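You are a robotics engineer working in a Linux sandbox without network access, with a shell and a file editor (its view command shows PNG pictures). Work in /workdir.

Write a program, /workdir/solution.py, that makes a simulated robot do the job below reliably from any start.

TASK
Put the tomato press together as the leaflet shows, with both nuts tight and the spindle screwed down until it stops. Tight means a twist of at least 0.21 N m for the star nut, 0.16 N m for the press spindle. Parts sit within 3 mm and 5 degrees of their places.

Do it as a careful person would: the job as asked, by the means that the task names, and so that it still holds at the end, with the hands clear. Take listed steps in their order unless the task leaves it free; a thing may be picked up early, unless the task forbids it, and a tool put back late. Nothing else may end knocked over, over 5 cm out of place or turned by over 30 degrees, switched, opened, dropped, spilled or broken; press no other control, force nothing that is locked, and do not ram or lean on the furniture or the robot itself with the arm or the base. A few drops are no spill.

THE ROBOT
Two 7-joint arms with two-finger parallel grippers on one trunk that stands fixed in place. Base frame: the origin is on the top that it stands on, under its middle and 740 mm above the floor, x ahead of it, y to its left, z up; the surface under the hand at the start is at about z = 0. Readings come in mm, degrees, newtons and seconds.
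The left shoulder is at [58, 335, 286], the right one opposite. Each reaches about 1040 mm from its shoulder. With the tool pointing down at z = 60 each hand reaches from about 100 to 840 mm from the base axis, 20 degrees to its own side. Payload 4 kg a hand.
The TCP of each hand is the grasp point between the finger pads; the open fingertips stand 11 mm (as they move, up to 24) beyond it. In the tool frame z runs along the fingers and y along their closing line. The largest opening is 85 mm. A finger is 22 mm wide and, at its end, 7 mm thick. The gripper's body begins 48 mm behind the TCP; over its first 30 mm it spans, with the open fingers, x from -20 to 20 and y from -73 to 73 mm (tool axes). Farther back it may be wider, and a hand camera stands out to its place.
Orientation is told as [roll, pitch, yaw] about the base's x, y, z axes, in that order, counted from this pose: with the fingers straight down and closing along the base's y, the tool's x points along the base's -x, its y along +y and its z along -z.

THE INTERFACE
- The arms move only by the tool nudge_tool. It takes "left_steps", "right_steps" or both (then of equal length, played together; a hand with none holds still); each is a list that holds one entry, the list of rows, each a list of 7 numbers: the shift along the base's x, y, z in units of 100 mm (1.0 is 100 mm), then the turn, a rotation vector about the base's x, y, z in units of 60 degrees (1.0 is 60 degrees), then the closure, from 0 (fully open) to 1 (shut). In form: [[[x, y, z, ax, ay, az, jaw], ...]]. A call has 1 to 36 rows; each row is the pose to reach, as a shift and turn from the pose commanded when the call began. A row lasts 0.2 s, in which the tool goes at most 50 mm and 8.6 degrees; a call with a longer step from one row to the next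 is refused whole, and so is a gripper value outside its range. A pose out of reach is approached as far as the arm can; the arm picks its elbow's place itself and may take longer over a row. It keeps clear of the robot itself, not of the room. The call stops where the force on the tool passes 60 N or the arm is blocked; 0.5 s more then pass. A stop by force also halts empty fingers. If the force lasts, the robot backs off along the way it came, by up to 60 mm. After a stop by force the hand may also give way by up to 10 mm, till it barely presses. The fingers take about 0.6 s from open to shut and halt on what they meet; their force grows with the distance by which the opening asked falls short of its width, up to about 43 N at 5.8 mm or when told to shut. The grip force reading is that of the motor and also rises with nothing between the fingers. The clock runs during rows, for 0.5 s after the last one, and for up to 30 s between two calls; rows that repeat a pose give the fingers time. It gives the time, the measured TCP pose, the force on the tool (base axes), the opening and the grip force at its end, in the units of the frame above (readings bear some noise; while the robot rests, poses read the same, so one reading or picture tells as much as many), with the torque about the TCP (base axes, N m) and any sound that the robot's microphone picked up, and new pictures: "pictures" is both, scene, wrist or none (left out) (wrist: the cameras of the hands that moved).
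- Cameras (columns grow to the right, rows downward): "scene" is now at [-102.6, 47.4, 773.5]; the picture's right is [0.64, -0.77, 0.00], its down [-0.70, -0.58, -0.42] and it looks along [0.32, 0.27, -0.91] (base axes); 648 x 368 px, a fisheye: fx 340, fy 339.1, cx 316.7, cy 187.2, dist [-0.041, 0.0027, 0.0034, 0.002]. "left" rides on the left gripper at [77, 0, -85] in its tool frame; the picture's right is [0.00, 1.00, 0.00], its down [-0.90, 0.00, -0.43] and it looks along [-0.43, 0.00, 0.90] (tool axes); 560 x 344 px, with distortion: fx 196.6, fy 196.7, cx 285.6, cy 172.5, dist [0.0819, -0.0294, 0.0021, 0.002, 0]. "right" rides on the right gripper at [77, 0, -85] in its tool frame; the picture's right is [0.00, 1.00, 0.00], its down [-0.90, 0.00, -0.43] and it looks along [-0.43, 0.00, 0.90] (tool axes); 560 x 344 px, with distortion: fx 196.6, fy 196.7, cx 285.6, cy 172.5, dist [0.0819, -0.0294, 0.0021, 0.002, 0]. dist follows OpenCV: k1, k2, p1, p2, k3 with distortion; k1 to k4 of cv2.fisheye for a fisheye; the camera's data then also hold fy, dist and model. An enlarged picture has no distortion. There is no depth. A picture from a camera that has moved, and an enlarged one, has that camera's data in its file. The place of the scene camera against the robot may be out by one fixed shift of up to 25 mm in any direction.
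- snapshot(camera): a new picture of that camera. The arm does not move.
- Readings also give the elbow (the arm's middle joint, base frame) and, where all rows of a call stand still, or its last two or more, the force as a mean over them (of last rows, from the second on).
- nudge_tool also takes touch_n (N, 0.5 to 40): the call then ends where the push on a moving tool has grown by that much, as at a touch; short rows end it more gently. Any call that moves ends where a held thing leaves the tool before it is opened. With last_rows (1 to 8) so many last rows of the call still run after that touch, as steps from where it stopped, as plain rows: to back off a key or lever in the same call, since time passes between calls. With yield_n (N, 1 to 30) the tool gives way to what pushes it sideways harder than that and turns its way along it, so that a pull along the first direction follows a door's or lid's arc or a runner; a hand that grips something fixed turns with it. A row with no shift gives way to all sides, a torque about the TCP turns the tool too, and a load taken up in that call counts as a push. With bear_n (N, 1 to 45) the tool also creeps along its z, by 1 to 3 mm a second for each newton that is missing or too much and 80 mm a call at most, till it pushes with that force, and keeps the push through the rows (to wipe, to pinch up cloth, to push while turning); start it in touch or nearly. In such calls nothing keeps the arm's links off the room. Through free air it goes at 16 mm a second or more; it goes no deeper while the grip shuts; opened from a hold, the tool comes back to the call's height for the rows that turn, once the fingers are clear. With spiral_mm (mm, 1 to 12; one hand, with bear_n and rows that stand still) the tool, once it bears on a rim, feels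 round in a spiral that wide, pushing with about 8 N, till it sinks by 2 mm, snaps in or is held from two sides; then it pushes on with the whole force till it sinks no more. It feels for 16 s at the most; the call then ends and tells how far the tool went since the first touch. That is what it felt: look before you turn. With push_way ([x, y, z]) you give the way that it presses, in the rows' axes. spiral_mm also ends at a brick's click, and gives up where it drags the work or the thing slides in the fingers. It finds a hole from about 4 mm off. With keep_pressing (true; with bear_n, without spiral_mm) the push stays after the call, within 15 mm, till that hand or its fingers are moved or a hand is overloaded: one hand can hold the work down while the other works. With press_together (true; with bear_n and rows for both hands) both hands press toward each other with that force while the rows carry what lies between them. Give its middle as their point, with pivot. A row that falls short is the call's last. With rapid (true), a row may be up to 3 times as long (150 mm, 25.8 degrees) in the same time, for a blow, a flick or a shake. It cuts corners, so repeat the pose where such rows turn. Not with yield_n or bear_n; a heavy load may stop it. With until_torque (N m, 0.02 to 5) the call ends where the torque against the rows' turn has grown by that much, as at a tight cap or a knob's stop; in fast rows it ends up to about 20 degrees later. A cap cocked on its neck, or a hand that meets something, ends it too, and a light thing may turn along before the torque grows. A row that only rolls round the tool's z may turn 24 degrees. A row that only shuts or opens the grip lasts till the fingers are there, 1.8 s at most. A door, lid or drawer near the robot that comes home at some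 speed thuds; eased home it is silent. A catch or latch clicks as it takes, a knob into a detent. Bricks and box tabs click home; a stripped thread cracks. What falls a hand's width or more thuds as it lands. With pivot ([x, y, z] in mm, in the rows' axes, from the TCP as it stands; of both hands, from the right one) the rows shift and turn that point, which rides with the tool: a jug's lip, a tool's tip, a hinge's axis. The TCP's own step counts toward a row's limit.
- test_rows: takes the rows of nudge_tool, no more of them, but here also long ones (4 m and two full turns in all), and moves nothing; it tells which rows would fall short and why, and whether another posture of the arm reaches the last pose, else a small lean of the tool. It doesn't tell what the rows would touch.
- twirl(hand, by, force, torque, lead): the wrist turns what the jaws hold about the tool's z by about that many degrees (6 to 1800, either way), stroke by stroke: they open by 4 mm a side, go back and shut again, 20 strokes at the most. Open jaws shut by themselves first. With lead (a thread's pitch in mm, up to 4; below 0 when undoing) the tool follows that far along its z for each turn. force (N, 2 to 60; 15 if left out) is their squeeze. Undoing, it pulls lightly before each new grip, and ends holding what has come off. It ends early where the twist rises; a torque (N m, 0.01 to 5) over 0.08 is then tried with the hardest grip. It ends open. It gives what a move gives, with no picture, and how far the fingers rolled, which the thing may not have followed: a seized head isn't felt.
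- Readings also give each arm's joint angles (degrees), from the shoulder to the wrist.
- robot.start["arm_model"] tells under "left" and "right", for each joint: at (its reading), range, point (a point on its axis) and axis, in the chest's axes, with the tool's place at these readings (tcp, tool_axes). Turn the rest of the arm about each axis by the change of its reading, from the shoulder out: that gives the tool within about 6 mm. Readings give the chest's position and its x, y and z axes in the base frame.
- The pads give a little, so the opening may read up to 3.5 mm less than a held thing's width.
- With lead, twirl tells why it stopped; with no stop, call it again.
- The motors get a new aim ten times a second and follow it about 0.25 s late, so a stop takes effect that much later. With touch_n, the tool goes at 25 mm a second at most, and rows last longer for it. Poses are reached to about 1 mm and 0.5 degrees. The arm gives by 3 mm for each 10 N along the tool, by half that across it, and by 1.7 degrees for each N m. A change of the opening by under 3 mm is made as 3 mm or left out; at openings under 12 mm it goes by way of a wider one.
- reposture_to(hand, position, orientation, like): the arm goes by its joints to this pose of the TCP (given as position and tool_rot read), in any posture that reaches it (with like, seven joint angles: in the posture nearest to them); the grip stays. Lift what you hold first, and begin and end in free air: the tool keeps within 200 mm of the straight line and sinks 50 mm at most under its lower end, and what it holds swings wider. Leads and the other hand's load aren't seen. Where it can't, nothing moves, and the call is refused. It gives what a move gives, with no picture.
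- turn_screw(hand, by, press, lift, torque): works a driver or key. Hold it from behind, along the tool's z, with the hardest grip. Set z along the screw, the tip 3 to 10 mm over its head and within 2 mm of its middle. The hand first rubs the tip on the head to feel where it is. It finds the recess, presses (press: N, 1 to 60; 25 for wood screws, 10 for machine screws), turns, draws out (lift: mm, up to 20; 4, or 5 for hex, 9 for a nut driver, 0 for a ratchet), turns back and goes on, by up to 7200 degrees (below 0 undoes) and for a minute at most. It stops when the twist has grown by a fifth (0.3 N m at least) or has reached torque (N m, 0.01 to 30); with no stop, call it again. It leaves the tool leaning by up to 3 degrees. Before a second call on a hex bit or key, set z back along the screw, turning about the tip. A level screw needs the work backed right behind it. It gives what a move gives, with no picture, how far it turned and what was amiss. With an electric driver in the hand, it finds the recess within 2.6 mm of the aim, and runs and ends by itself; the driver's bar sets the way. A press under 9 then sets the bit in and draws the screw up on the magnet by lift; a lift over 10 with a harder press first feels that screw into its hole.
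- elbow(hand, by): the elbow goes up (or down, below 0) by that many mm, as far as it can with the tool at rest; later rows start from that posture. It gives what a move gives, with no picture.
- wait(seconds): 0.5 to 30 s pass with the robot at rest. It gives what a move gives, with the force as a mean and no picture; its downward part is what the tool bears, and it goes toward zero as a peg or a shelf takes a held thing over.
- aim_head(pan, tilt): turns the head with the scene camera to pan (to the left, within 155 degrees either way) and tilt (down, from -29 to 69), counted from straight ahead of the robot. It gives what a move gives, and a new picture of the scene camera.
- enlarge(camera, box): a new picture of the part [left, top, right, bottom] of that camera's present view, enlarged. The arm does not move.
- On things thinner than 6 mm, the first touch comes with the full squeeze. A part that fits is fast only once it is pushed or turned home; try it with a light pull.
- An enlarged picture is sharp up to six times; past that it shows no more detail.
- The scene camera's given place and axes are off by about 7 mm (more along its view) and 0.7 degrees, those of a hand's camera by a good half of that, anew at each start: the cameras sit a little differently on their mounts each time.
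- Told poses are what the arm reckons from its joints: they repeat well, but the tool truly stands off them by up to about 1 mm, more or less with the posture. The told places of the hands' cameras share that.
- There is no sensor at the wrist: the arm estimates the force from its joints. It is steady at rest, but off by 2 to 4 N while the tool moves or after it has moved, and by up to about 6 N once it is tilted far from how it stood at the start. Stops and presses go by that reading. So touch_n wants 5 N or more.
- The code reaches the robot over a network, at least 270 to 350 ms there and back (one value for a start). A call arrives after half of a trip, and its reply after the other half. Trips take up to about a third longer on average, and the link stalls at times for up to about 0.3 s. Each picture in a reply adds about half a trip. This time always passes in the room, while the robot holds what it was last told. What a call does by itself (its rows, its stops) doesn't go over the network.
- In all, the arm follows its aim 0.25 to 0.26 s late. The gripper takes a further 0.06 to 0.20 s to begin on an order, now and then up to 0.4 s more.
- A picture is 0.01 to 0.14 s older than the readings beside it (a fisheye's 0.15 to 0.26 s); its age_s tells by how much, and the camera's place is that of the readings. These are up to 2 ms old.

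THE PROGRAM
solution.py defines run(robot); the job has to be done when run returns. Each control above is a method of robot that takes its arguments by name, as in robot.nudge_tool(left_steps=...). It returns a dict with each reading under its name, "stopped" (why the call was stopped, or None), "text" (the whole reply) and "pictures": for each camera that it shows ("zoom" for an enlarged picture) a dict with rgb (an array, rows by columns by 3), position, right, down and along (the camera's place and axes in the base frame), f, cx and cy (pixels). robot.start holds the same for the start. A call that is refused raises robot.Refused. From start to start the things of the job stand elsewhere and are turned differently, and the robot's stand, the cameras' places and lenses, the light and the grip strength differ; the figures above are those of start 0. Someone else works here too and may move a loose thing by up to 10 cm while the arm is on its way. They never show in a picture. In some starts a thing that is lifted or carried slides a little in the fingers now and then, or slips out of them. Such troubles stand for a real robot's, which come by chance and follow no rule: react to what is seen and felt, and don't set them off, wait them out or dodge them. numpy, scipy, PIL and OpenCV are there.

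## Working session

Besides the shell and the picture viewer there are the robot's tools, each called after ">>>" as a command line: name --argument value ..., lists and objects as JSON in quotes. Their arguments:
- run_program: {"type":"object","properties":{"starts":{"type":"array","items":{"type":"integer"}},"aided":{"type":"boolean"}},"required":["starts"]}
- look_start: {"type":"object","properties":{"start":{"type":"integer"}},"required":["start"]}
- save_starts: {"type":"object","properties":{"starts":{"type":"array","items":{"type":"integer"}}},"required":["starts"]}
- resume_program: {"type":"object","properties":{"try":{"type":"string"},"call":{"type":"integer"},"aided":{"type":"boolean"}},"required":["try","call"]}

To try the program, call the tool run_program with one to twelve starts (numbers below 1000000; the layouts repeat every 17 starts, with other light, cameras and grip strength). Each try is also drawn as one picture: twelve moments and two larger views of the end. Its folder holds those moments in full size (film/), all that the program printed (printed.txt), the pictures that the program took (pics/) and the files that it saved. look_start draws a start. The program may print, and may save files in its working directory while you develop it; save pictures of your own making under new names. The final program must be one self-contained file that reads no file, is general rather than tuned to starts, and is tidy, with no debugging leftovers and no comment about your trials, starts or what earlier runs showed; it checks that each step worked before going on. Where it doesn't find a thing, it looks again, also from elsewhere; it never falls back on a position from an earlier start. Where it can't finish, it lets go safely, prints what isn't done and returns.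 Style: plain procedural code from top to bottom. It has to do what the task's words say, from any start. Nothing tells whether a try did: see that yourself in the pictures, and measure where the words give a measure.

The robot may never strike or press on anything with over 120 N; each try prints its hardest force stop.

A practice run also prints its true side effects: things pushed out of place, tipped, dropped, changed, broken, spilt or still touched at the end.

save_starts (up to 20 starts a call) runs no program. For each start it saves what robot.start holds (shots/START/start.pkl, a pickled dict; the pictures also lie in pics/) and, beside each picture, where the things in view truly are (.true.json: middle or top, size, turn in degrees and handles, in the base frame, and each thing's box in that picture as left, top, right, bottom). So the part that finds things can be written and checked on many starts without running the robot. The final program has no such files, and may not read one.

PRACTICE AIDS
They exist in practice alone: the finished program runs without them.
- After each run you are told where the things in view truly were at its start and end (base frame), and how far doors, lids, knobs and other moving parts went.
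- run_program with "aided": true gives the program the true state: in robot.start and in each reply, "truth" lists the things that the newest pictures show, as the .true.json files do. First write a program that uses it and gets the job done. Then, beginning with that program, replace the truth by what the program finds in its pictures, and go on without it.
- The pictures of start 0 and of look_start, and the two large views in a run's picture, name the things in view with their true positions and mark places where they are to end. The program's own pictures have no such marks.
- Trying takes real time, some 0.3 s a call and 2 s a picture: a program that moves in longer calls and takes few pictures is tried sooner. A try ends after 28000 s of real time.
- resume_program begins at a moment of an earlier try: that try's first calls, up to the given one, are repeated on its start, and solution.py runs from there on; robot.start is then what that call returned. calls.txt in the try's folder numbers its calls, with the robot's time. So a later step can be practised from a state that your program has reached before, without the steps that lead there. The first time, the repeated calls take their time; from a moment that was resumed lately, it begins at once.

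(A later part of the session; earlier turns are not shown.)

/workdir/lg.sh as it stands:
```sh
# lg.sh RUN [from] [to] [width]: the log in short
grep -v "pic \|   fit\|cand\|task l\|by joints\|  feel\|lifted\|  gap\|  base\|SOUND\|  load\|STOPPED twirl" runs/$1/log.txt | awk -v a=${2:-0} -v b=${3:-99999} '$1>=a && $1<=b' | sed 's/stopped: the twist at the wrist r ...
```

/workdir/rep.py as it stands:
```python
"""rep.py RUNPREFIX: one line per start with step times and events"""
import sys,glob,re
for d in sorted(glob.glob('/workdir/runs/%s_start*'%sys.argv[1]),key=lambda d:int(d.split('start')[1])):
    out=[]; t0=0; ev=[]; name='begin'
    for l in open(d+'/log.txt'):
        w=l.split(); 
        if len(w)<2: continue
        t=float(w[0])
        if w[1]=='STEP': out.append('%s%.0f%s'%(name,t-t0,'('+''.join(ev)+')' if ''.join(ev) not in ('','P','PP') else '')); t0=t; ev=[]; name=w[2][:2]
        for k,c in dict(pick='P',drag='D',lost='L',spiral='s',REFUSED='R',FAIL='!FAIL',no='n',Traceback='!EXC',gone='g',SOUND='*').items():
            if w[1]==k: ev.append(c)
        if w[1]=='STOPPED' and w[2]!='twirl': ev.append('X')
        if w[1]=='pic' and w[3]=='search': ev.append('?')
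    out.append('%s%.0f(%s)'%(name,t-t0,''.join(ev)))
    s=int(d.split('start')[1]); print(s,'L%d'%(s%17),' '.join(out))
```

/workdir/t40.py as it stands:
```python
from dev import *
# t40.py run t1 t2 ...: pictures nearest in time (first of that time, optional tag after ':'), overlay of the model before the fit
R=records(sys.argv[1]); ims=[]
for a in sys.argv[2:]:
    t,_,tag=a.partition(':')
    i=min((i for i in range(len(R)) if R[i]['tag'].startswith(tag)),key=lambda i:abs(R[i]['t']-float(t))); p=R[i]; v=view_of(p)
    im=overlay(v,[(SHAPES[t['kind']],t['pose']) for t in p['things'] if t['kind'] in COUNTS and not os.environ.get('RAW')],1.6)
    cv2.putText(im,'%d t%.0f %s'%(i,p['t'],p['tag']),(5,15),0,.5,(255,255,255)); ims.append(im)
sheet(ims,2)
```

>>> run_program --starts '[55,57,60,62,63,66]'

```text
start 55: the program ran to its end; ended at 2125 s after 892 calls; force stops 0; side effects: none; picture: runs/019_start55/film.png
truly, at the start (base frame, mm): press base middle [252.0, 229.0, 56.0], turned -135.0 degrees; basket stave middle [225.0, 513.0, 50.0], turned 77.0 degrees; basket stave middle [342.0, 566.0, 5.0], turned 161.0 degrees; basket stave middle [234.0, 395.0, 5.0], turned -112.0 degrees; basket stave middle [419.0, 399.0, 30.0], turned -141.0 degrees; basket stave middle [318.0, 481.0, 5.0], turned 123.0 degrees; basket stave middle [50.0, 437.0, 5.0], turned 84.0 degrees; basket stave middle [604.0, 236.0, 5.0], turned -166.0 degrees; basket stave middle [532.0, 645.0, 5.0], turned 108.0 degrees; basket stave middle [571.0, 487.0, 5.0], turned 128.0 degrees; basket stave middle [430.0, 328.0, 5.0], turned 137.0 degrees; thrust block middle [49.0, -231.0, 23.0], turned -66.0 degrees; basket hoop middle [-96.0, 142.0, 8.0],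 turned -48.0 degrees; press yoke middle [544.0, 331.0, 32.0], turned -148.0 degrees; star nut middle [421.0, 136.0, 11.0], turned -122.0 degrees; star nut middle [253.0, 30.0, 11.0], turned -71.0 degrees
truly, at the end (base frame, mm): press base middle [252.0, 229.0, 56.0], turned -135.0 degrees; basket stave middle [231.0, 168.0, 68.0], turned -27.0 degrees; basket stave middle [313.0, 250.0, 68.0], turned 117.0 degrees; basket stave middle [302.0, 178.0, 68.0], turned 45.0 degrees; basket stave middle [319.0, 213.0, 68.0], turned 81.0 degrees; basket stave middle [204.0, 194.0, 68.0], turned -62.0 degrees; basket stave middle [268.0, 162.0, 68.0], turned 9.0 degrees; basket stave middle [215.0, 265.0, 68.0], turned -135.0 degrees; basket stave middle [199.0, 232.0, 68.0], turned -99.0 degrees; basket stave middle [249.0, 282.0, 68.0], turned 10.0 degrees; basket stave middle [287.0, 276.0, 68.0], turned 153.0 degrees; pressing plate middle [259.0, 222.0, 52.0], turned 120.0 degrees; thrust block middle [258.0, 222.0, 98.0], turned -111.0 degrees; basket hoop middle [259.0, 221.0, 112.0], turned 89.0 degrees; press yoke middle [259.0, 222.0, 120.0], turned -135.0 degrees; star nut middle [354.0, 317.0, 111.0], turned -136.0 degrees

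start 57: the program ran to its end; ended at 1771 s after 759 calls; force stops 0; side effects: none; picture: runs/019_start57/film.png
truly, at the start (base frame, mm): press base middle [275.0, 492.0, 56.0], turned 178.0 degrees; basket stave middle [-4.0, 862.0, 5.0], turned -70.0 degrees; basket stave middle [120.0, 782.0, 5.0], turned -149.0 degrees; basket stave middle [36.0, 658.0, 5.0], turned 48.0 degrees; basket stave middle [130.0, 945.0, 5.0], turned 1.0 degrees; basket stave middle [103.0, 884.0, 10.0], turned 20.0 degrees; basket stave middle [491.0, 832.0, 5.0], turned 162.0 degrees; basket stave middle [266.0, 942.0, 5.0], turned 76.0 degrees; basket stave middle [242.0, 642.0, 5.0], turned 79.0 degrees; basket stave middle [427.0, 674.0, 5.0], turned 173.0 degrees; basket stave middle [32.0, 511.0, 5.0], turned 149.0 degrees; pressing plate middle [149.0, 13.0, 34.0], turned 141.0 degrees; thrust block middle [40.0, 201.0, 23.0], turned 168.0 degrees; basket hoop middle [286.0, 283.0, 8.0], turned -98.0 degrees; press yoke middle [355.0, 770.0, 32.0], turned -90.0 degrees; star nut middle [130.0, 271.0, 11.0], turned 109.0 degrees
truly, at the end (base frame, mm): press base middle [308.0, 497.0, 56.0], turned 175.0 degrees; basket stave middle [347.0, 533.0, 68.0], turned -41.0 degrees; basket stave middle [339.0, 434.0, 68.0], turned -149.0 degrees; basket stave middle [268.0, 441.0, 68.0], turned -41.0 degrees; basket stave middle [313.0, 547.0, 68.0], turned -5.0 degrees; basket stave middle [364.0, 463.0, 68.0], turned 67.0 degrees; basket stave middle [251.0, 510.0, 68.0], turned -113.0 degrees; basket stave middle [277.0, 539.0, 68.0], turned 31.0 degrees; basket stave middle [302.0, 426.0, 68.0], turned -6.0 degrees; basket stave middle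 [367.0, 501.0, 68.0], turned 103.0 degrees; basket stave middle [248.0, 473.0, 68.0], turned 103.0 degrees; pressing plate middle [308.0, 486.0, 52.0], turned -107.0 degrees; thrust block middle [308.0, 486.0, 98.0], turned -62.0 degrees; basket hoop middle [308.0, 486.0, 112.0], turned -71.0 degrees; press yoke middle [309.0, 487.0, 120.0], turned -5.0 degrees; star nut middle [442.0, 475.0, 111.0], turned 84.0 degrees

start 60: the program ran to its end; ended at 1791 s after 737 calls; force stops 0; side effects: none; picture: runs/019_start60/film.png
truly, at the start (base frame, mm): press base middle [266.0, 590.0, 56.0], turned -90.0 degrees; basket stave middle [46.0, 789.0, 5.0], turned -178.0 degrees; basket stave middle [286.0, 830.0, 50.0], turned -87.0 degrees; basket stave middle [198.0, 1130.0, 5.0], turned 21.0 degrees; basket stave middle [107.0, 921.0, 11.0], turned -114.0 degrees; basket stave middle [30.0, 1000.0, 5.0], turned -134.0 degrees; basket stave middle [131.0, 969.0, 5.0], turned -157.0 degrees; basket stave middle [315.0, 831.0, 5.0], turned -12.0 degrees; basket stave middle [420.0, 672.0, 5.0], turned -101.0 degrees; basket stave middle [111.0, 873.0, 5.0], turned 86.0 degrees; basket stave middle [99.0, 629.0, 5.0], turned 61.0 degrees; pressing plate middle [164.0, 151.0, 34.0], turned -47.0 degrees; thrust block middle [406.0, 390.0, 23.0], turned 50.0 degrees; basket hoop middle [198.0, 336.0, 8.0], turned -94.0 degrees; press yoke middle [476.0, 969.0, 32.0], turned -62.0 degrees; star nut middle [412.0, 508.0, 11.0], turned -51.0 degrees
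truly, at the end (base frame, mm): press base middle [266.0, 590.0, 56.0], turned -90.0 degrees; basket stave middle [337.0, 590.0, 68.0], turned 90.0 degrees; basket stave middle [295.0, 532.0, 68.0], turned -162.0 degrees; basket stave middle [226.0, 554.0, 68.0], turned 126.0 degrees; basket stave middle [258.0, 648.0, 68.0], turned -162.0 degrees; basket stave middle [215.0, 590.0, 68.0], turned -90.0 degrees; basket stave middle [258.0, 532.0, 68.0], turned 162.0 degrees; basket stave middle [227.0, 626.0, 68.0], turned 54.0 degrees; basket stave middle [326.0, 626.0, 68.0], turned 126.0 degrees; basket stave middle [295.0, 648.0, 68.0], turned -18.0 degrees; basket stave middle [325.0, 554.0, 68.0], turned -126.0 degrees; pressing plate middle [277.0, 590.0, 52.0], turned 58.0 degrees; thrust block middle [277.0, 590.0, 98.0], turned 96.0 degrees; basket hoop middle [276.0, 591.0, 112.0], turned -166.0 degrees; press yoke middle [276.0, 589.0, 120.0], turned 90.0 degrees; star nut middle [276.0, 725.0, 111.0], turned -22.0 degrees

start 62: the program ran to its end; ended at 1819 s after 747 calls; force stops 0; side effects: none; picture: runs/019_start62/film.png
truly, at the start (base frame, mm): press base middle [266.0, 490.0, 56.0], turned -90.0 degrees; basket stave middle [0.0, 706.0, 5.0], turned -164.0 degrees; basket stave middle [421.0, 824.0, 10.0], turned -134.0 degrees; basket stave middle [437.0, 880.0, 5.0], turned 85.0 degrees; basket stave middle [390.0, 974.0, 5.0], turned -72.0 degrees; basket stave middle [422.0, 561.0, 5.0], turned 57.0 degrees; basket stave middle [312.0, 892.0, 12.0], turned 117.0 degrees; basket stave middle [410.0, 751.0, 5.0], turned 54.0 degrees; basket stave middle [207.0, 1046.0, 5.0], turned -92.0 degrees; basket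 stave middle [65.0, 487.0, 5.0], turned 138.0 degrees; basket stave middle [42.0, 905.0, 5.0], turned -66.0 degrees; pressing plate middle [218.0, 26.0, 34.0], turned -20.0 degrees; thrust block middle [382.0, 30.0, 23.0], turned -48.0 degrees; basket hoop middle [200.0, 226.0, 8.0], turned -84.0 degrees; press yoke middle [355.0, 770.0, 32.0], turned -90.0 degrees; star nut middle [326.0, 248.0, 11.0], turned 7.0 degrees
truly, at the end (base frame, mm): press base middle [266.0, 490.0, 56.0], turned -90.0 degrees; basket stave middle [325.0, 454.0, 68.0], turned 54.0 degrees; basket stave middle [325.0, 526.0, 68.0], turned 126.0 degrees; basket stave middle [215.0, 490.0, 68.0], turned 91.0 degrees; basket stave middle [226.0, 454.0, 68.0], turned 126.0 degrees; basket stave middle [337.0, 490.0, 68.0], turned 90.0 degrees; basket stave middle [256.0, 548.0, 68.0], turned 18.0 degrees; basket stave middle [294.0, 548.0, 68.0], turned -18.0 degrees; basket stave middle [257.0, 432.0, 68.0], turned 162.0 degrees; basket stave middle [295.0, 432.0, 68.0], turned 18.0 degrees; basket stave middle [226.0, 526.0, 68.0], turned -126.0 degrees; pressing plate middle [275.0, 489.0, 52.0], turned 85.0 degrees; thrust block middle [275.0, 490.0, 98.0], turned 27.0 degrees; basket hoop middle [276.0, 490.0, 112.0], turned -84.0 degrees; press yoke middle [276.0, 489.0, 120.0], turned -90.0 degrees; star nut middle [276.0, 355.0, 111.0], turned 34.0 degrees

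start 63: the program ran to its end; ended at 1925 s after 848 calls; force stops 0; side effects: none; picture: runs/019_start63/film.png
truly, at the start (base frame, mm): press base middle [266.0, 590.0, 56.0], turned -90.0 degrees; basket stave middle [396.0, 845.0, 5.0], turned 18.0 degrees; basket stave middle [77.0, 875.0, 5.0], turned 70.0 degrees; basket stave middle [252.0, 1087.0, 5.0], turned -80.0 degrees; basket stave middle [102.0, 657.0, 5.0], turned -68.0 degrees; basket stave middle [139.0, 998.0, 5.0], turned -174.0 degrees; basket stave middle [307.0, 827.0, 5.0], turned -1.0 degrees; basket stave middle [60.0, 764.0, 5.0], turned 110.0 degrees; basket stave middle [576.0, 794.0, 5.0], turned -105.0 degrees; basket stave middle [100.0, 814.0, 5.0], turned -94.0 degrees; pressing plate middle [202.0, 92.0, 34.0], turned 91.0 degrees; thrust block middle [356.0, 162.0, 23.0], turned -51.0 degrees; basket hoop middle [224.0, 330.0, 8.0], turned -92.0 degrees; press yoke middle [355.0, 870.0, 32.0], turned -90.0 degrees; star nut middle [52.0, 445.0, 11.0], turned 84.0 degrees; star nut middle [124.0, 590.0, 11.0], turned 0.0 degrees
truly, at the end (base frame, mm): press base middle [266.0, 590.0, 56.0], turned -90.0 degrees; basket stave middle [295.0, 648.0, 68.0], turned -18.0 degrees; basket stave middle [326.0, 626.0, 68.0], turned -54.0 degrees; basket stave middle [227.0, 554.0, 68.0], turned -54.0 degrees; basket stave middle [295.0, 532.0, 68.0], turned 18.0 degrees; basket stave middle [257.0, 648.0, 68.0], turned -162.0 degrees; basket stave middle [227.0, 625.0, 68.0], turned 54.0 degrees; basket stave middle [257.0, 532.0, 68.0], turned 162.0 degrees; basket stave middle [326.0, 554.0, 68.0], turned 54.0 degrees; basket stave middle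 [215.0, 590.0, 68.0], turned -90.0 degrees; basket stave middle [337.0, 590.0, 68.0], turned -90.0 degrees; pressing plate middle [276.0, 589.0, 52.0], turned -164.0 degrees; thrust block middle [276.0, 590.0, 98.0], turned 25.0 degrees; basket hoop middle [275.0, 589.0, 112.0], turned -87.0 degrees; press yoke middle [276.0, 590.0, 120.0], turned -90.0 degrees; star nut middle [276.0, 725.0, 111.0], turned -174.0 degrees
FAIL spindle 0

start 66: the program ran to its end; ended at 1673 s after 693 calls; force stops 0; side effects: none; picture: runs/019_start66/film.png
truly, at the start (base frame, mm): press base middle [322.0, 300.0, 56.0], turned -135.0 degrees; basket stave middle [724.0, 640.0, 5.0], turned -121.0 degrees; basket stave middle [552.0, 375.0, 5.0], turned -83.0 degrees; basket stave middle [524.0, 289.0, 5.0], turned 153.0 degrees; basket stave middle [349.0, 551.0, 5.0], turned -95.0 degrees; basket stave middle [227.0, 514.0, 5.0], turned 50.0 degrees; basket stave middle [458.0, 694.0, 5.0], turned -49.0 degrees; basket stave middle [538.0, 425.0, 5.0], turned -71.0 degrees; basket stave middle [582.0, 716.0, 5.0], turned -113.0 degrees; basket stave middle [447.0, 601.0, 5.0], turned -53.0 degrees; basket stave middle [403.0, 149.0, 5.0], turned -40.0 degrees; pressing plate middle [-65.0, 180.0, 34.0], turned -148.0 degrees; thrust block middle [43.0, -104.0, 23.0], turned -104.0 degrees; basket hoop middle [113.0, 139.0, 8.0], turned -136.0 degrees; press yoke middle [722.0, 436.0, 32.0], turned 115.0 degrees; star nut middle [77.0, -45.0, 11.0], turned -92.0 degrees
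truly, at the end (base frame, mm): press base middle [323.0, 300.0, 56.0], turned -135.0 degrees; basket stave middle [270.0, 302.0, 68.0], turned 81.0 degrees; basket stave middle [358.0, 346.0, 68.0], turned 153.0 degrees; basket stave middle [390.0, 283.0, 68.0], turned 81.0 degrees; basket stave middle [302.0, 238.0, 68.0], turned 153.0 degrees; basket stave middle [339.0, 232.0, 68.0], turned 9.0 degrees; basket stave middle [320.0, 353.0, 68.0], turned 9.0 degrees; basket stave middle [384.0, 320.0, 68.0], turned -64.0 degrees; basket stave middle [287.0, 336.0, 68.0], turned -135.0 degrees; basket stave middle [275.0, 265.0, 68.0], turned 117.0 degrees; basket stave middle [372.0, 249.0, 68.0], turned 45.0 degrees; pressing plate middle [329.0, 293.0, 52.0], turned -28.0 degrees; thrust block middle [330.0, 293.0, 98.0], turned 30.0 degrees; basket hoop middle [329.0, 293.0, 112.0], turned -121.0 degrees; press yoke middle [330.0, 293.0, 120.0], turned 44.0 degrees; star nut middle [234.0, 197.0, 111.0], turned 9.0 degrees
```

```bash
cd /workdir && python3 rep.py 019 | cut -c1-400; grep -h "elbow\|ghost\|   fallen" runs/019*/log.txt | cut -c1-200; sh lg.sh 019_start63 1640 2000 150 | head -50
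```

```text
55 L4 begin56 pl134 bl169(g?????????????????????????PP) st35 st74 st164(PXLPP) st64 st89(PXLPP) st59 st123(PPXLPP) st162(PXLPXLPP) st133(PPP) st87(DPP) ho80 yo29 nu219 nu224 sp219(PP)
57 L6 begin56 pl74(gP) bl59(gPP) st71 st64(gPP) st63 st79 st81(PPP) st65 st107(PgPP) st102(PPP) st68 st109(PPRP) ho28(gP) yo28 nu232(gP) nu266(?????PP) sp215(PP)
60 L9 begin59 pl46 bl38(gP) st33 st63 st58 st83(PPP) st58 st207(gggPP) st85(PPP) st98(P*ggPP) st101(PXLPP) st87(PPP) ho57(gPP) yo39 nu235 nu228 sp212(PP)
62 L11 begin51 pl46 bl30 st71 st61 st83(PgPP) st84 st135(PXLPPP) st98(PPP) st62 st113(PPP) st91(PXLPP) st104(DPP) ho62 yo47(Ps) nu234 nu230 sp212(PP)
63 L12 begin51 pl47 bl168(PXLPPX*LP) st107(PggPP) st74(PRP) st58 st61 st92(PgPP) st58 st89(PPP) st65 st60 st172(PPP*gPP) ho56 yo33 nu256 nu227 sp239(PXL?????ggggg?????ggggggg?????gg!FAIL)
66 L15 begin57 pl69 bl72 st60(PgP) st61 st57(PgP) st61(PggP) st91(PPP) st86(gPPP) st96(PPP) st66 st63 st98(DgPP) ho28 yo30 nu271 nu224 sp179(P)
489    fallen stave [303.5 436.1  73.4] 39.4 0.90 0.39 
519    ghost stave [303.5 436.1  73.4]
524    fallen stave [263.1 413.8   5. ] 90.0 0.78 0.32 
715    fallen stave [344.4 497.4  14.5] 91.0 0.79 0.33 
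848    fallen stave [570.3 487.    5. ] 90.0 0.76 0.38 
897    fallen stave [350.9 602.1   5. ] 90.0 0.73 0.32 
983    fallen stave [602.6 238.4   5. ] 90.0 0.68 0.28 
1007    fallen stave [611.5 233.4   5. ] 90.0 0.80 0.39 
1149    fallen stave [530.9 645.5  10.6] 85.9 0.79 0.43 
1160    fallen stave [532.1 645.6   5. ] 90.0 0.62 0.33 
394    fallen stave [121.1 780.5   5. ] 90.0 0.83 0.41 
892    fallen stave [491.  830.6   5. ] 90.0 0.62 0.25 
445    fallen stave [105.2 919.8  15.2] 89.8 0.88 0.46 
456    fallen stave [106.  921.   15.4] 89.6 0.92 0.44 
468    fallen stave [106.7 920.8  14.6] 90.3 0.97 0.39 
480    fallen stave [106.4 920.5  15. ] 90.3 0.94 0.39 
491    fallen stave [106.4 920.3  14.5] 89.5 0.95 0.47 
502    fallen stave [106.6 920.5  14.5] 89.6 0.92 0.41 
515    fallen stave [106.4 920.6  14.8] 89.6 0.95 0.48 
527    fallen stave [106.8 920.1  14.5] 89.5 0.96 0.42 
539    fallen stave [106.3 920.5  15.1] 90.3 0.95 0.42 
554    fallen stave [107.4 920.5  12.9] 90.7 0.99 0.53 
564    fallen stave [106.5 920.7  15.1] 89.7 0.96 0.41 
576    fallen stave [106.7 920.3  14.5] 89.7 0.96 0.44 
651    fallen stave [314.4 828.7   5. ] 90.0 0.60 0.28 
847    fallen stave [ 200.1 1054.7   23.3] 100.7 0.88 0.39 
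349    fallen stave [420.6 823.5   9.4] 90.3 0.91 0.45 
449    fallen stave [428.3 768.6   5. ] 90.0 0.77 0.31 
851    fallen stave [367.2 962.9  12.9] 83.9 0.90 0.42 
933    fallen stave [ 206.8 1043.8    5. ] 90.0 0.68 0.28 
138    fallen block [275.7 598.4  99.2] 148.5 0.61 0.17 
160    ghost block [275.7 598.4  99.2]
176    fallen block [351.1 111.2  20. ] 90.0 0.94 0.32 
231    fallen block [430.6 211.5  22.4] 0.0 0.93 0.39 
957    fallen stave [306.9 826.4   5. ] 90.0 0.67 0.40 
619    fallen stave [457.2 693.6   5. ] 90.0 0.67 0.32 
850    fallen stave [445.5 600.   10.5] 79.9 0.83 0.48 
1655 twirl fingers rolled: 167.0 | strokes: 3 | TQ [1.000e-01 0.000e+00 1.333e+02] [-62.2 30.4 -0.9 100.5 0.5 49.1 32.1] 
1671 twirl fingers rolled: 0.0 | strokes: 2 | TQ [-0.00e+00 -1.00e-01 1.34e+02] [-40.2 32.4 31.5 101.6 -20.9 51.7 -64.7] 
1674 sits [0.2 0.3 1.5] 0.1 support 0.89 
1674 STEP spindle 0 cpu 115
1688 pick spindle left [ 87.4 190.4 17.9] aim 1 lean 46.4 open 64 
1697 STOPPED nudge_tool stopped in row 3 (left hand): the held thing left the tool; the commanded pose is now the measured one
1697 lost spindle 0.0
1708 new spindle score 0.18
1715 gone spindle [ 63.3 281.4 17.9] shown 0.85 own 0.82 bare 0.00
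1715 new spindle score 0.19
1731 gone spindle [ 31.1 254.9 17.9] shown 0.68 own 0.62 bare 0.23
1731 new spindle score 0.16
1746 gone spindle [ 53.4 256.8 17.9] shown 1.00 own 0.12 bare 0.88
1746 new spindle score 0.16
1763 gone spindle [ 72.8 266.4 17.9] shown 1.00 own 0.50 bare 0.17
1763 new spindle score 0.25
1768 gone spindle [ 54.2 270.3 17.9] shown 1.00 own 0.50 bare 0.08
1778 new spindle score 0.33
1785 gone spindle [ 52.9 272.6 17.9] shown 1.00 own 0.61 bare 0.06
1785 new spindle score 0.24
1808 gone spindle [ 47. 267.2 17.9] shown 1.00 own 0.61 bare 0.11
1808 new spindle score 0.25
1836 gone spindle [ 57.6 269.7 17.9] shown 1.00 own 0.85 bare 0.10
1836 new spindle score 0.17
1843 gone spindle [ 52.1 280.6 17.9] shown 1.00 own 0.50 bare 0.06
1843 new spindle score 0.23
1846 gone spindle [ 52.2 269.7 17.9] shown 1.00 own 0.61 bare 0.06
1846 new spindle score 0.22
1869 gone spindle [ 46.4 268.4 17.9] shown 1.00 own 0.61 bare 0.11
1869 new spindle score 0.26
1898 gone spindle [ 57.5 270. 17.9] shown 1.00 own 0.85 bare 0.10
1898 new spindle score 0.15
1904 gone spindle [ 41.2 264.8 17.9] shown 0.95 own 0.89 bare 0.00
1904 new spindle score 0.34
1913 gone spindle [ 51.6 270. 17.9] shown 1.00 own 0.58 bare 0.00
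1913 FAIL spindle 0
```

View /workdir/runs/019_start63/film.png

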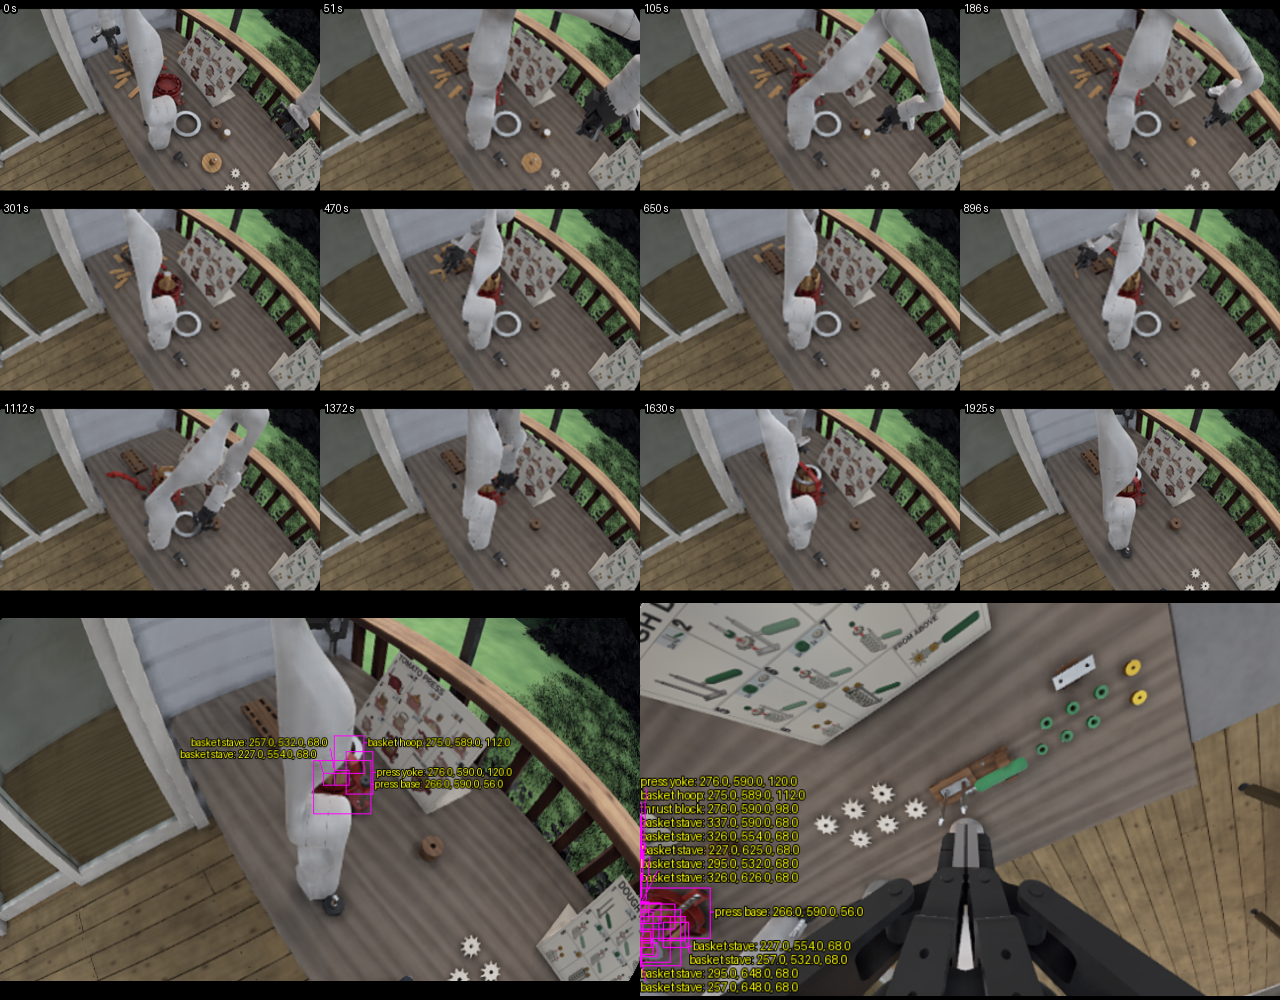

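```bash
cd /workdir && awk '$1>=1674 && $1<=1720' runs/019_start63/log.txt | grep -v "cand\|task" | cut -c1-150 | head -60; RAW=1 python3 t40.py 019_start63 1688 1702:hunt 1705:hunt 1708:hunt 1715:examine 1768:examine
```

```text
1674     pic 238 locate_press
1674   base [-0.5 -0.1 -0.3] [ 0.  -0.  -0.1] -0.3 support 0.84 
1674     pic 239 inspect
1674   sits [0.2 0.3 1.5] 0.1 support 0.89 
1674 STEP spindle 0 cpu 115
1685     pic 240 examine
1685    fit spindle [ 87.7 188.7  17.9] tilt 71.6 blur 1.90 support 0.75 shown 0.74 own 1.00 bare 0.00
1688     pic 241 examine
1688    fit spindle [ 87.4 190.4  17.9] tilt 71.6 blur 0.79 support 0.66 shown 0.74 own 0.93 bare 0.00
1688  pick spindle left [ 87.4 190.4  17.9] aim 1 lean 46.4 open 64 
1692   feel  [ 0.2 -0.8 -0. ] [ 0.6 -2.3 -0.1]
1694   gap 54.1 [ 0.5 -2.2 -0.4] [ 0.3 -0.9  0.2]
1695   lifted 54.1 [ 0.2 -1.4 -2.2] [0.22, -0.08, -0.33]
1697   STOPPED nudge_tool stopped in row 3 (left hand): the held thing left the tool; the commanded pose is now the measured one
1697   lost spindle 0.0
1699     pic 242 hunt
1699    fit spindle [ 59.9 259.5  37. ] tilt 180.0 blur 3.11 support 0.48 shown 0.71 own 1.00 bare 0.00
1699    fit spindle [ 59.9 259.5  37. ] tilt 180.0 blur 2.66 support 0.49 shown 0.71 own 1.00 bare 0.00
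1699    fit spindle [ 54.5 259.1  37. ] tilt 180.0 blur 2.80 support 0.45 shown 0.68 own 1.00 bare 0.00
1699    fit spindle [ 54.5 259.1  37. ] tilt 180.0 blur 2.80 support 0.44 shown 0.68 own 1.00 bare 0.00
1699    fit spindle [ 60.2 227.4  37. ] tilt 180.0 blur 1.57 support 0.25 shown 0.68 own 0.46 bare 0.54
1699    fit spindle [ 62.6 254.3  41.3] tilt 165.2 blur 2.22 support 0.55 shown 0.71 own 1.00 bare 0.00
1699    fit spindle [ 60.4 259.8  37. ] tilt 180.0 blur 2.61 support 0.49 shown 0.71 own 1.00 bare 0.00
1699    fit spindle [ 62.6 260.9  37. ] tilt 180.0 blur 2.04 support 0.56 shown 0.68 own 1.00 bare 0.00
1699    fit spindle [ 62.6 260.9  37. ] tilt 180.0 blur 2.80 support 0.55 shown 0.68 own 1.00 bare 0.00
1699    fit spindle [ 52.1 257.4  37. ] tilt 180.0 blur 1.37 support 0.49 shown 0.68 own 0.92 bare 0.08
1699    fit spindle [ 52.3 258.2  37. ] tilt 180.0 blur 2.80 support 0.43 shown 0.68 own 0.92 bare 0.08
1699    fit spindle [ 57.2 253.8  43. ] tilt 163.8 blur 2.07 support 0.60 shown 0.79 own 1.00 bare 0.00
1699    fit spindle [ 57.5 253.   43.9] tilt 163.4 blur 2.06 support 0.58 shown 0.79 own 1.00 bare 0.00
1699    fit spindle [ 45.2 282.8  17.9] tilt 71.6 blur 1.44 support 0.64 shown 1.00 own 0.88 bare 0.00
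1699    fit spindle [ 45.3 282.8  17.9] tilt 71.6 blur 1.44 support 0.62 shown 1.00 own 0.88 bare 0.00
1699    fit spindle [ 47.9 253.2  39.6] tilt 119.2 blur 1.41 support 0.48 shown 0.95 own 0.95 bare 0.05
1699    fit spindle [ 48.  253.1  39.7] tilt 118.6 blur 1.41 support 0.51 shown 0.95 own 0.95 bare 0.05
1699    fit spindle [ 51.3 267.1  28.6] tilt 92.7 blur 1.34 support 0.52 shown 1.00 own 0.85 bare 0.10
1699    fit spindle [ 50.4 266.8  28.8] tilt 93.3 blur 1.34 support 0.51 shown 1.00 own 0.90 bare 0.05
1699    fit spindle [ 58.7 260.6  37. ] tilt 180.0 blur 1.47 support 0.49 shown 0.68 own 1.00 bare 0.00
1699    fit spindle [ 57.1 260.4  37. ] tilt 180.0 blur 2.80 support 0.52 shown 0.68 own 1.00 bare 0.00
1699    fit spindle [ 53.9 270.4  17.9] tilt 71.6 blur 1.37 support 0.44 shown 1.00 own 0.83 bare 0.06
1699    fit spindle [ 53.7 270.8  17.9] tilt 71.6 blur 1.39 support 0.45 shown 1.00 own 0.83 bare 0.06
1699    fit spindle [ 52.1 256.2  37. ] tilt 180.0 blur 1.40 support 0.52 shown 0.68 own 1.00 bare 0.00
1699    fit spindle [ 52.1 256.3  37. ] tilt 180.0 blur 2.79 support 0.53 shown 0.68 own 1.00 bare 0.00
1699    fit spindle [ 42.4 265.2  17.9] tilt 71.6 blur 1.35 support 0.43 shown 1.00 own 0.88 bare 0.12
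1699    fit spindle [ 42.7 265.3  17.9] tilt 71.6 blur 1.39 support 0.44 shown 1.00 own 0.88 bare 0.12
1699    fit spindle [ 64.5 269.5  17.9] tilt 71.6 blur 1.37 support 0.45 shown 1.00 own 0.83 bare 0.17
1699    fit spindle [ 65.1 271.5  17.9] tilt 71.6 blur 1.38 support 0.47 shown 1.00 own 0.89 bare 0.11
1699    fit spindle [ 43.3 255.8  37. ] tilt 180.0 blur 1.37 support 0.45 shown 0.68 own 0.62 bare 0.38
1699    fit spindle [ 54.1 257.8  17.9] tilt 71.6 blur 1.38 support 0.38 shown 1.00 own 0.88 bare 0.06
1699    fit spindle [ 54.4 258.   17.9] tilt 71.6 blur 1.37 support 0.38 shown 1.00 own 0.88 bare 0.06
1699    fit spindle [ 43.5 255.6  37. ] tilt 180.0 blur 2.36 support 0.46 shown 0.74 own 0.64 bare 0.36
1699    fit spindle [ 56.9 260.4  37. ] tilt 180.0 blur 1.46 support 0.48 shown 0.68 own 1.00 bare 0.00
1699    fit spindle [ 56.9 260.5  37. ] tilt 180.0 blur 2.81 support 0.47 shown 0.68 own 1.00 bare 0.00
1699    fit spindle [ 51.6 240.5  17.9] tilt 71.6 blur 1.57 support 0.26 shown 0.68 own 0.31 bare 0.62
1699    fit spindle [263.4 475.   37. ] tilt 180.0 blur 2.11 support 0.53 shown 0.42 own 0.50 bare 0.12
1699    fit spindle [ 45.8 267.1  26.9] tilt 93.2 blur 1.36 support 0.55 shown 1.00 own 0.85 bare 0.10
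1699    fit spindle [ 45.7 267.5  26.8] tilt 93.4 blur 1.35 support 0.55 shown 1.00 own 0.85 bare 0.10
1699    fit spindle [ 72.8 254.8  41.8] tilt 132.9 blur 2.35 support 0.49 shown 0.79 own 0.87 bare 0.13
1699    fit spindle [ 72.  262.4  37. ] tilt 180.0 blur 2.05 support 0.49 shown 0.68 own 0.77 bare 0.23
1699    fit spindle [ 19.3 233.8  17.9] tilt 71.6 blur 1.46 support 0.34 shown 0.95 own 0.89 bare 0.11
1699    fit spindle [ 27.5 247.1  28.7] tilt 90.9 blur 1.46 support 0.48 shown 0.95 own 0.79 bare 0.11
1699    fit spindle [ 26.8 248.8  28.7] tilt 92.4 blur 1.46 support 0.49 shown 0.95 own 0.79 bare 0.11
```

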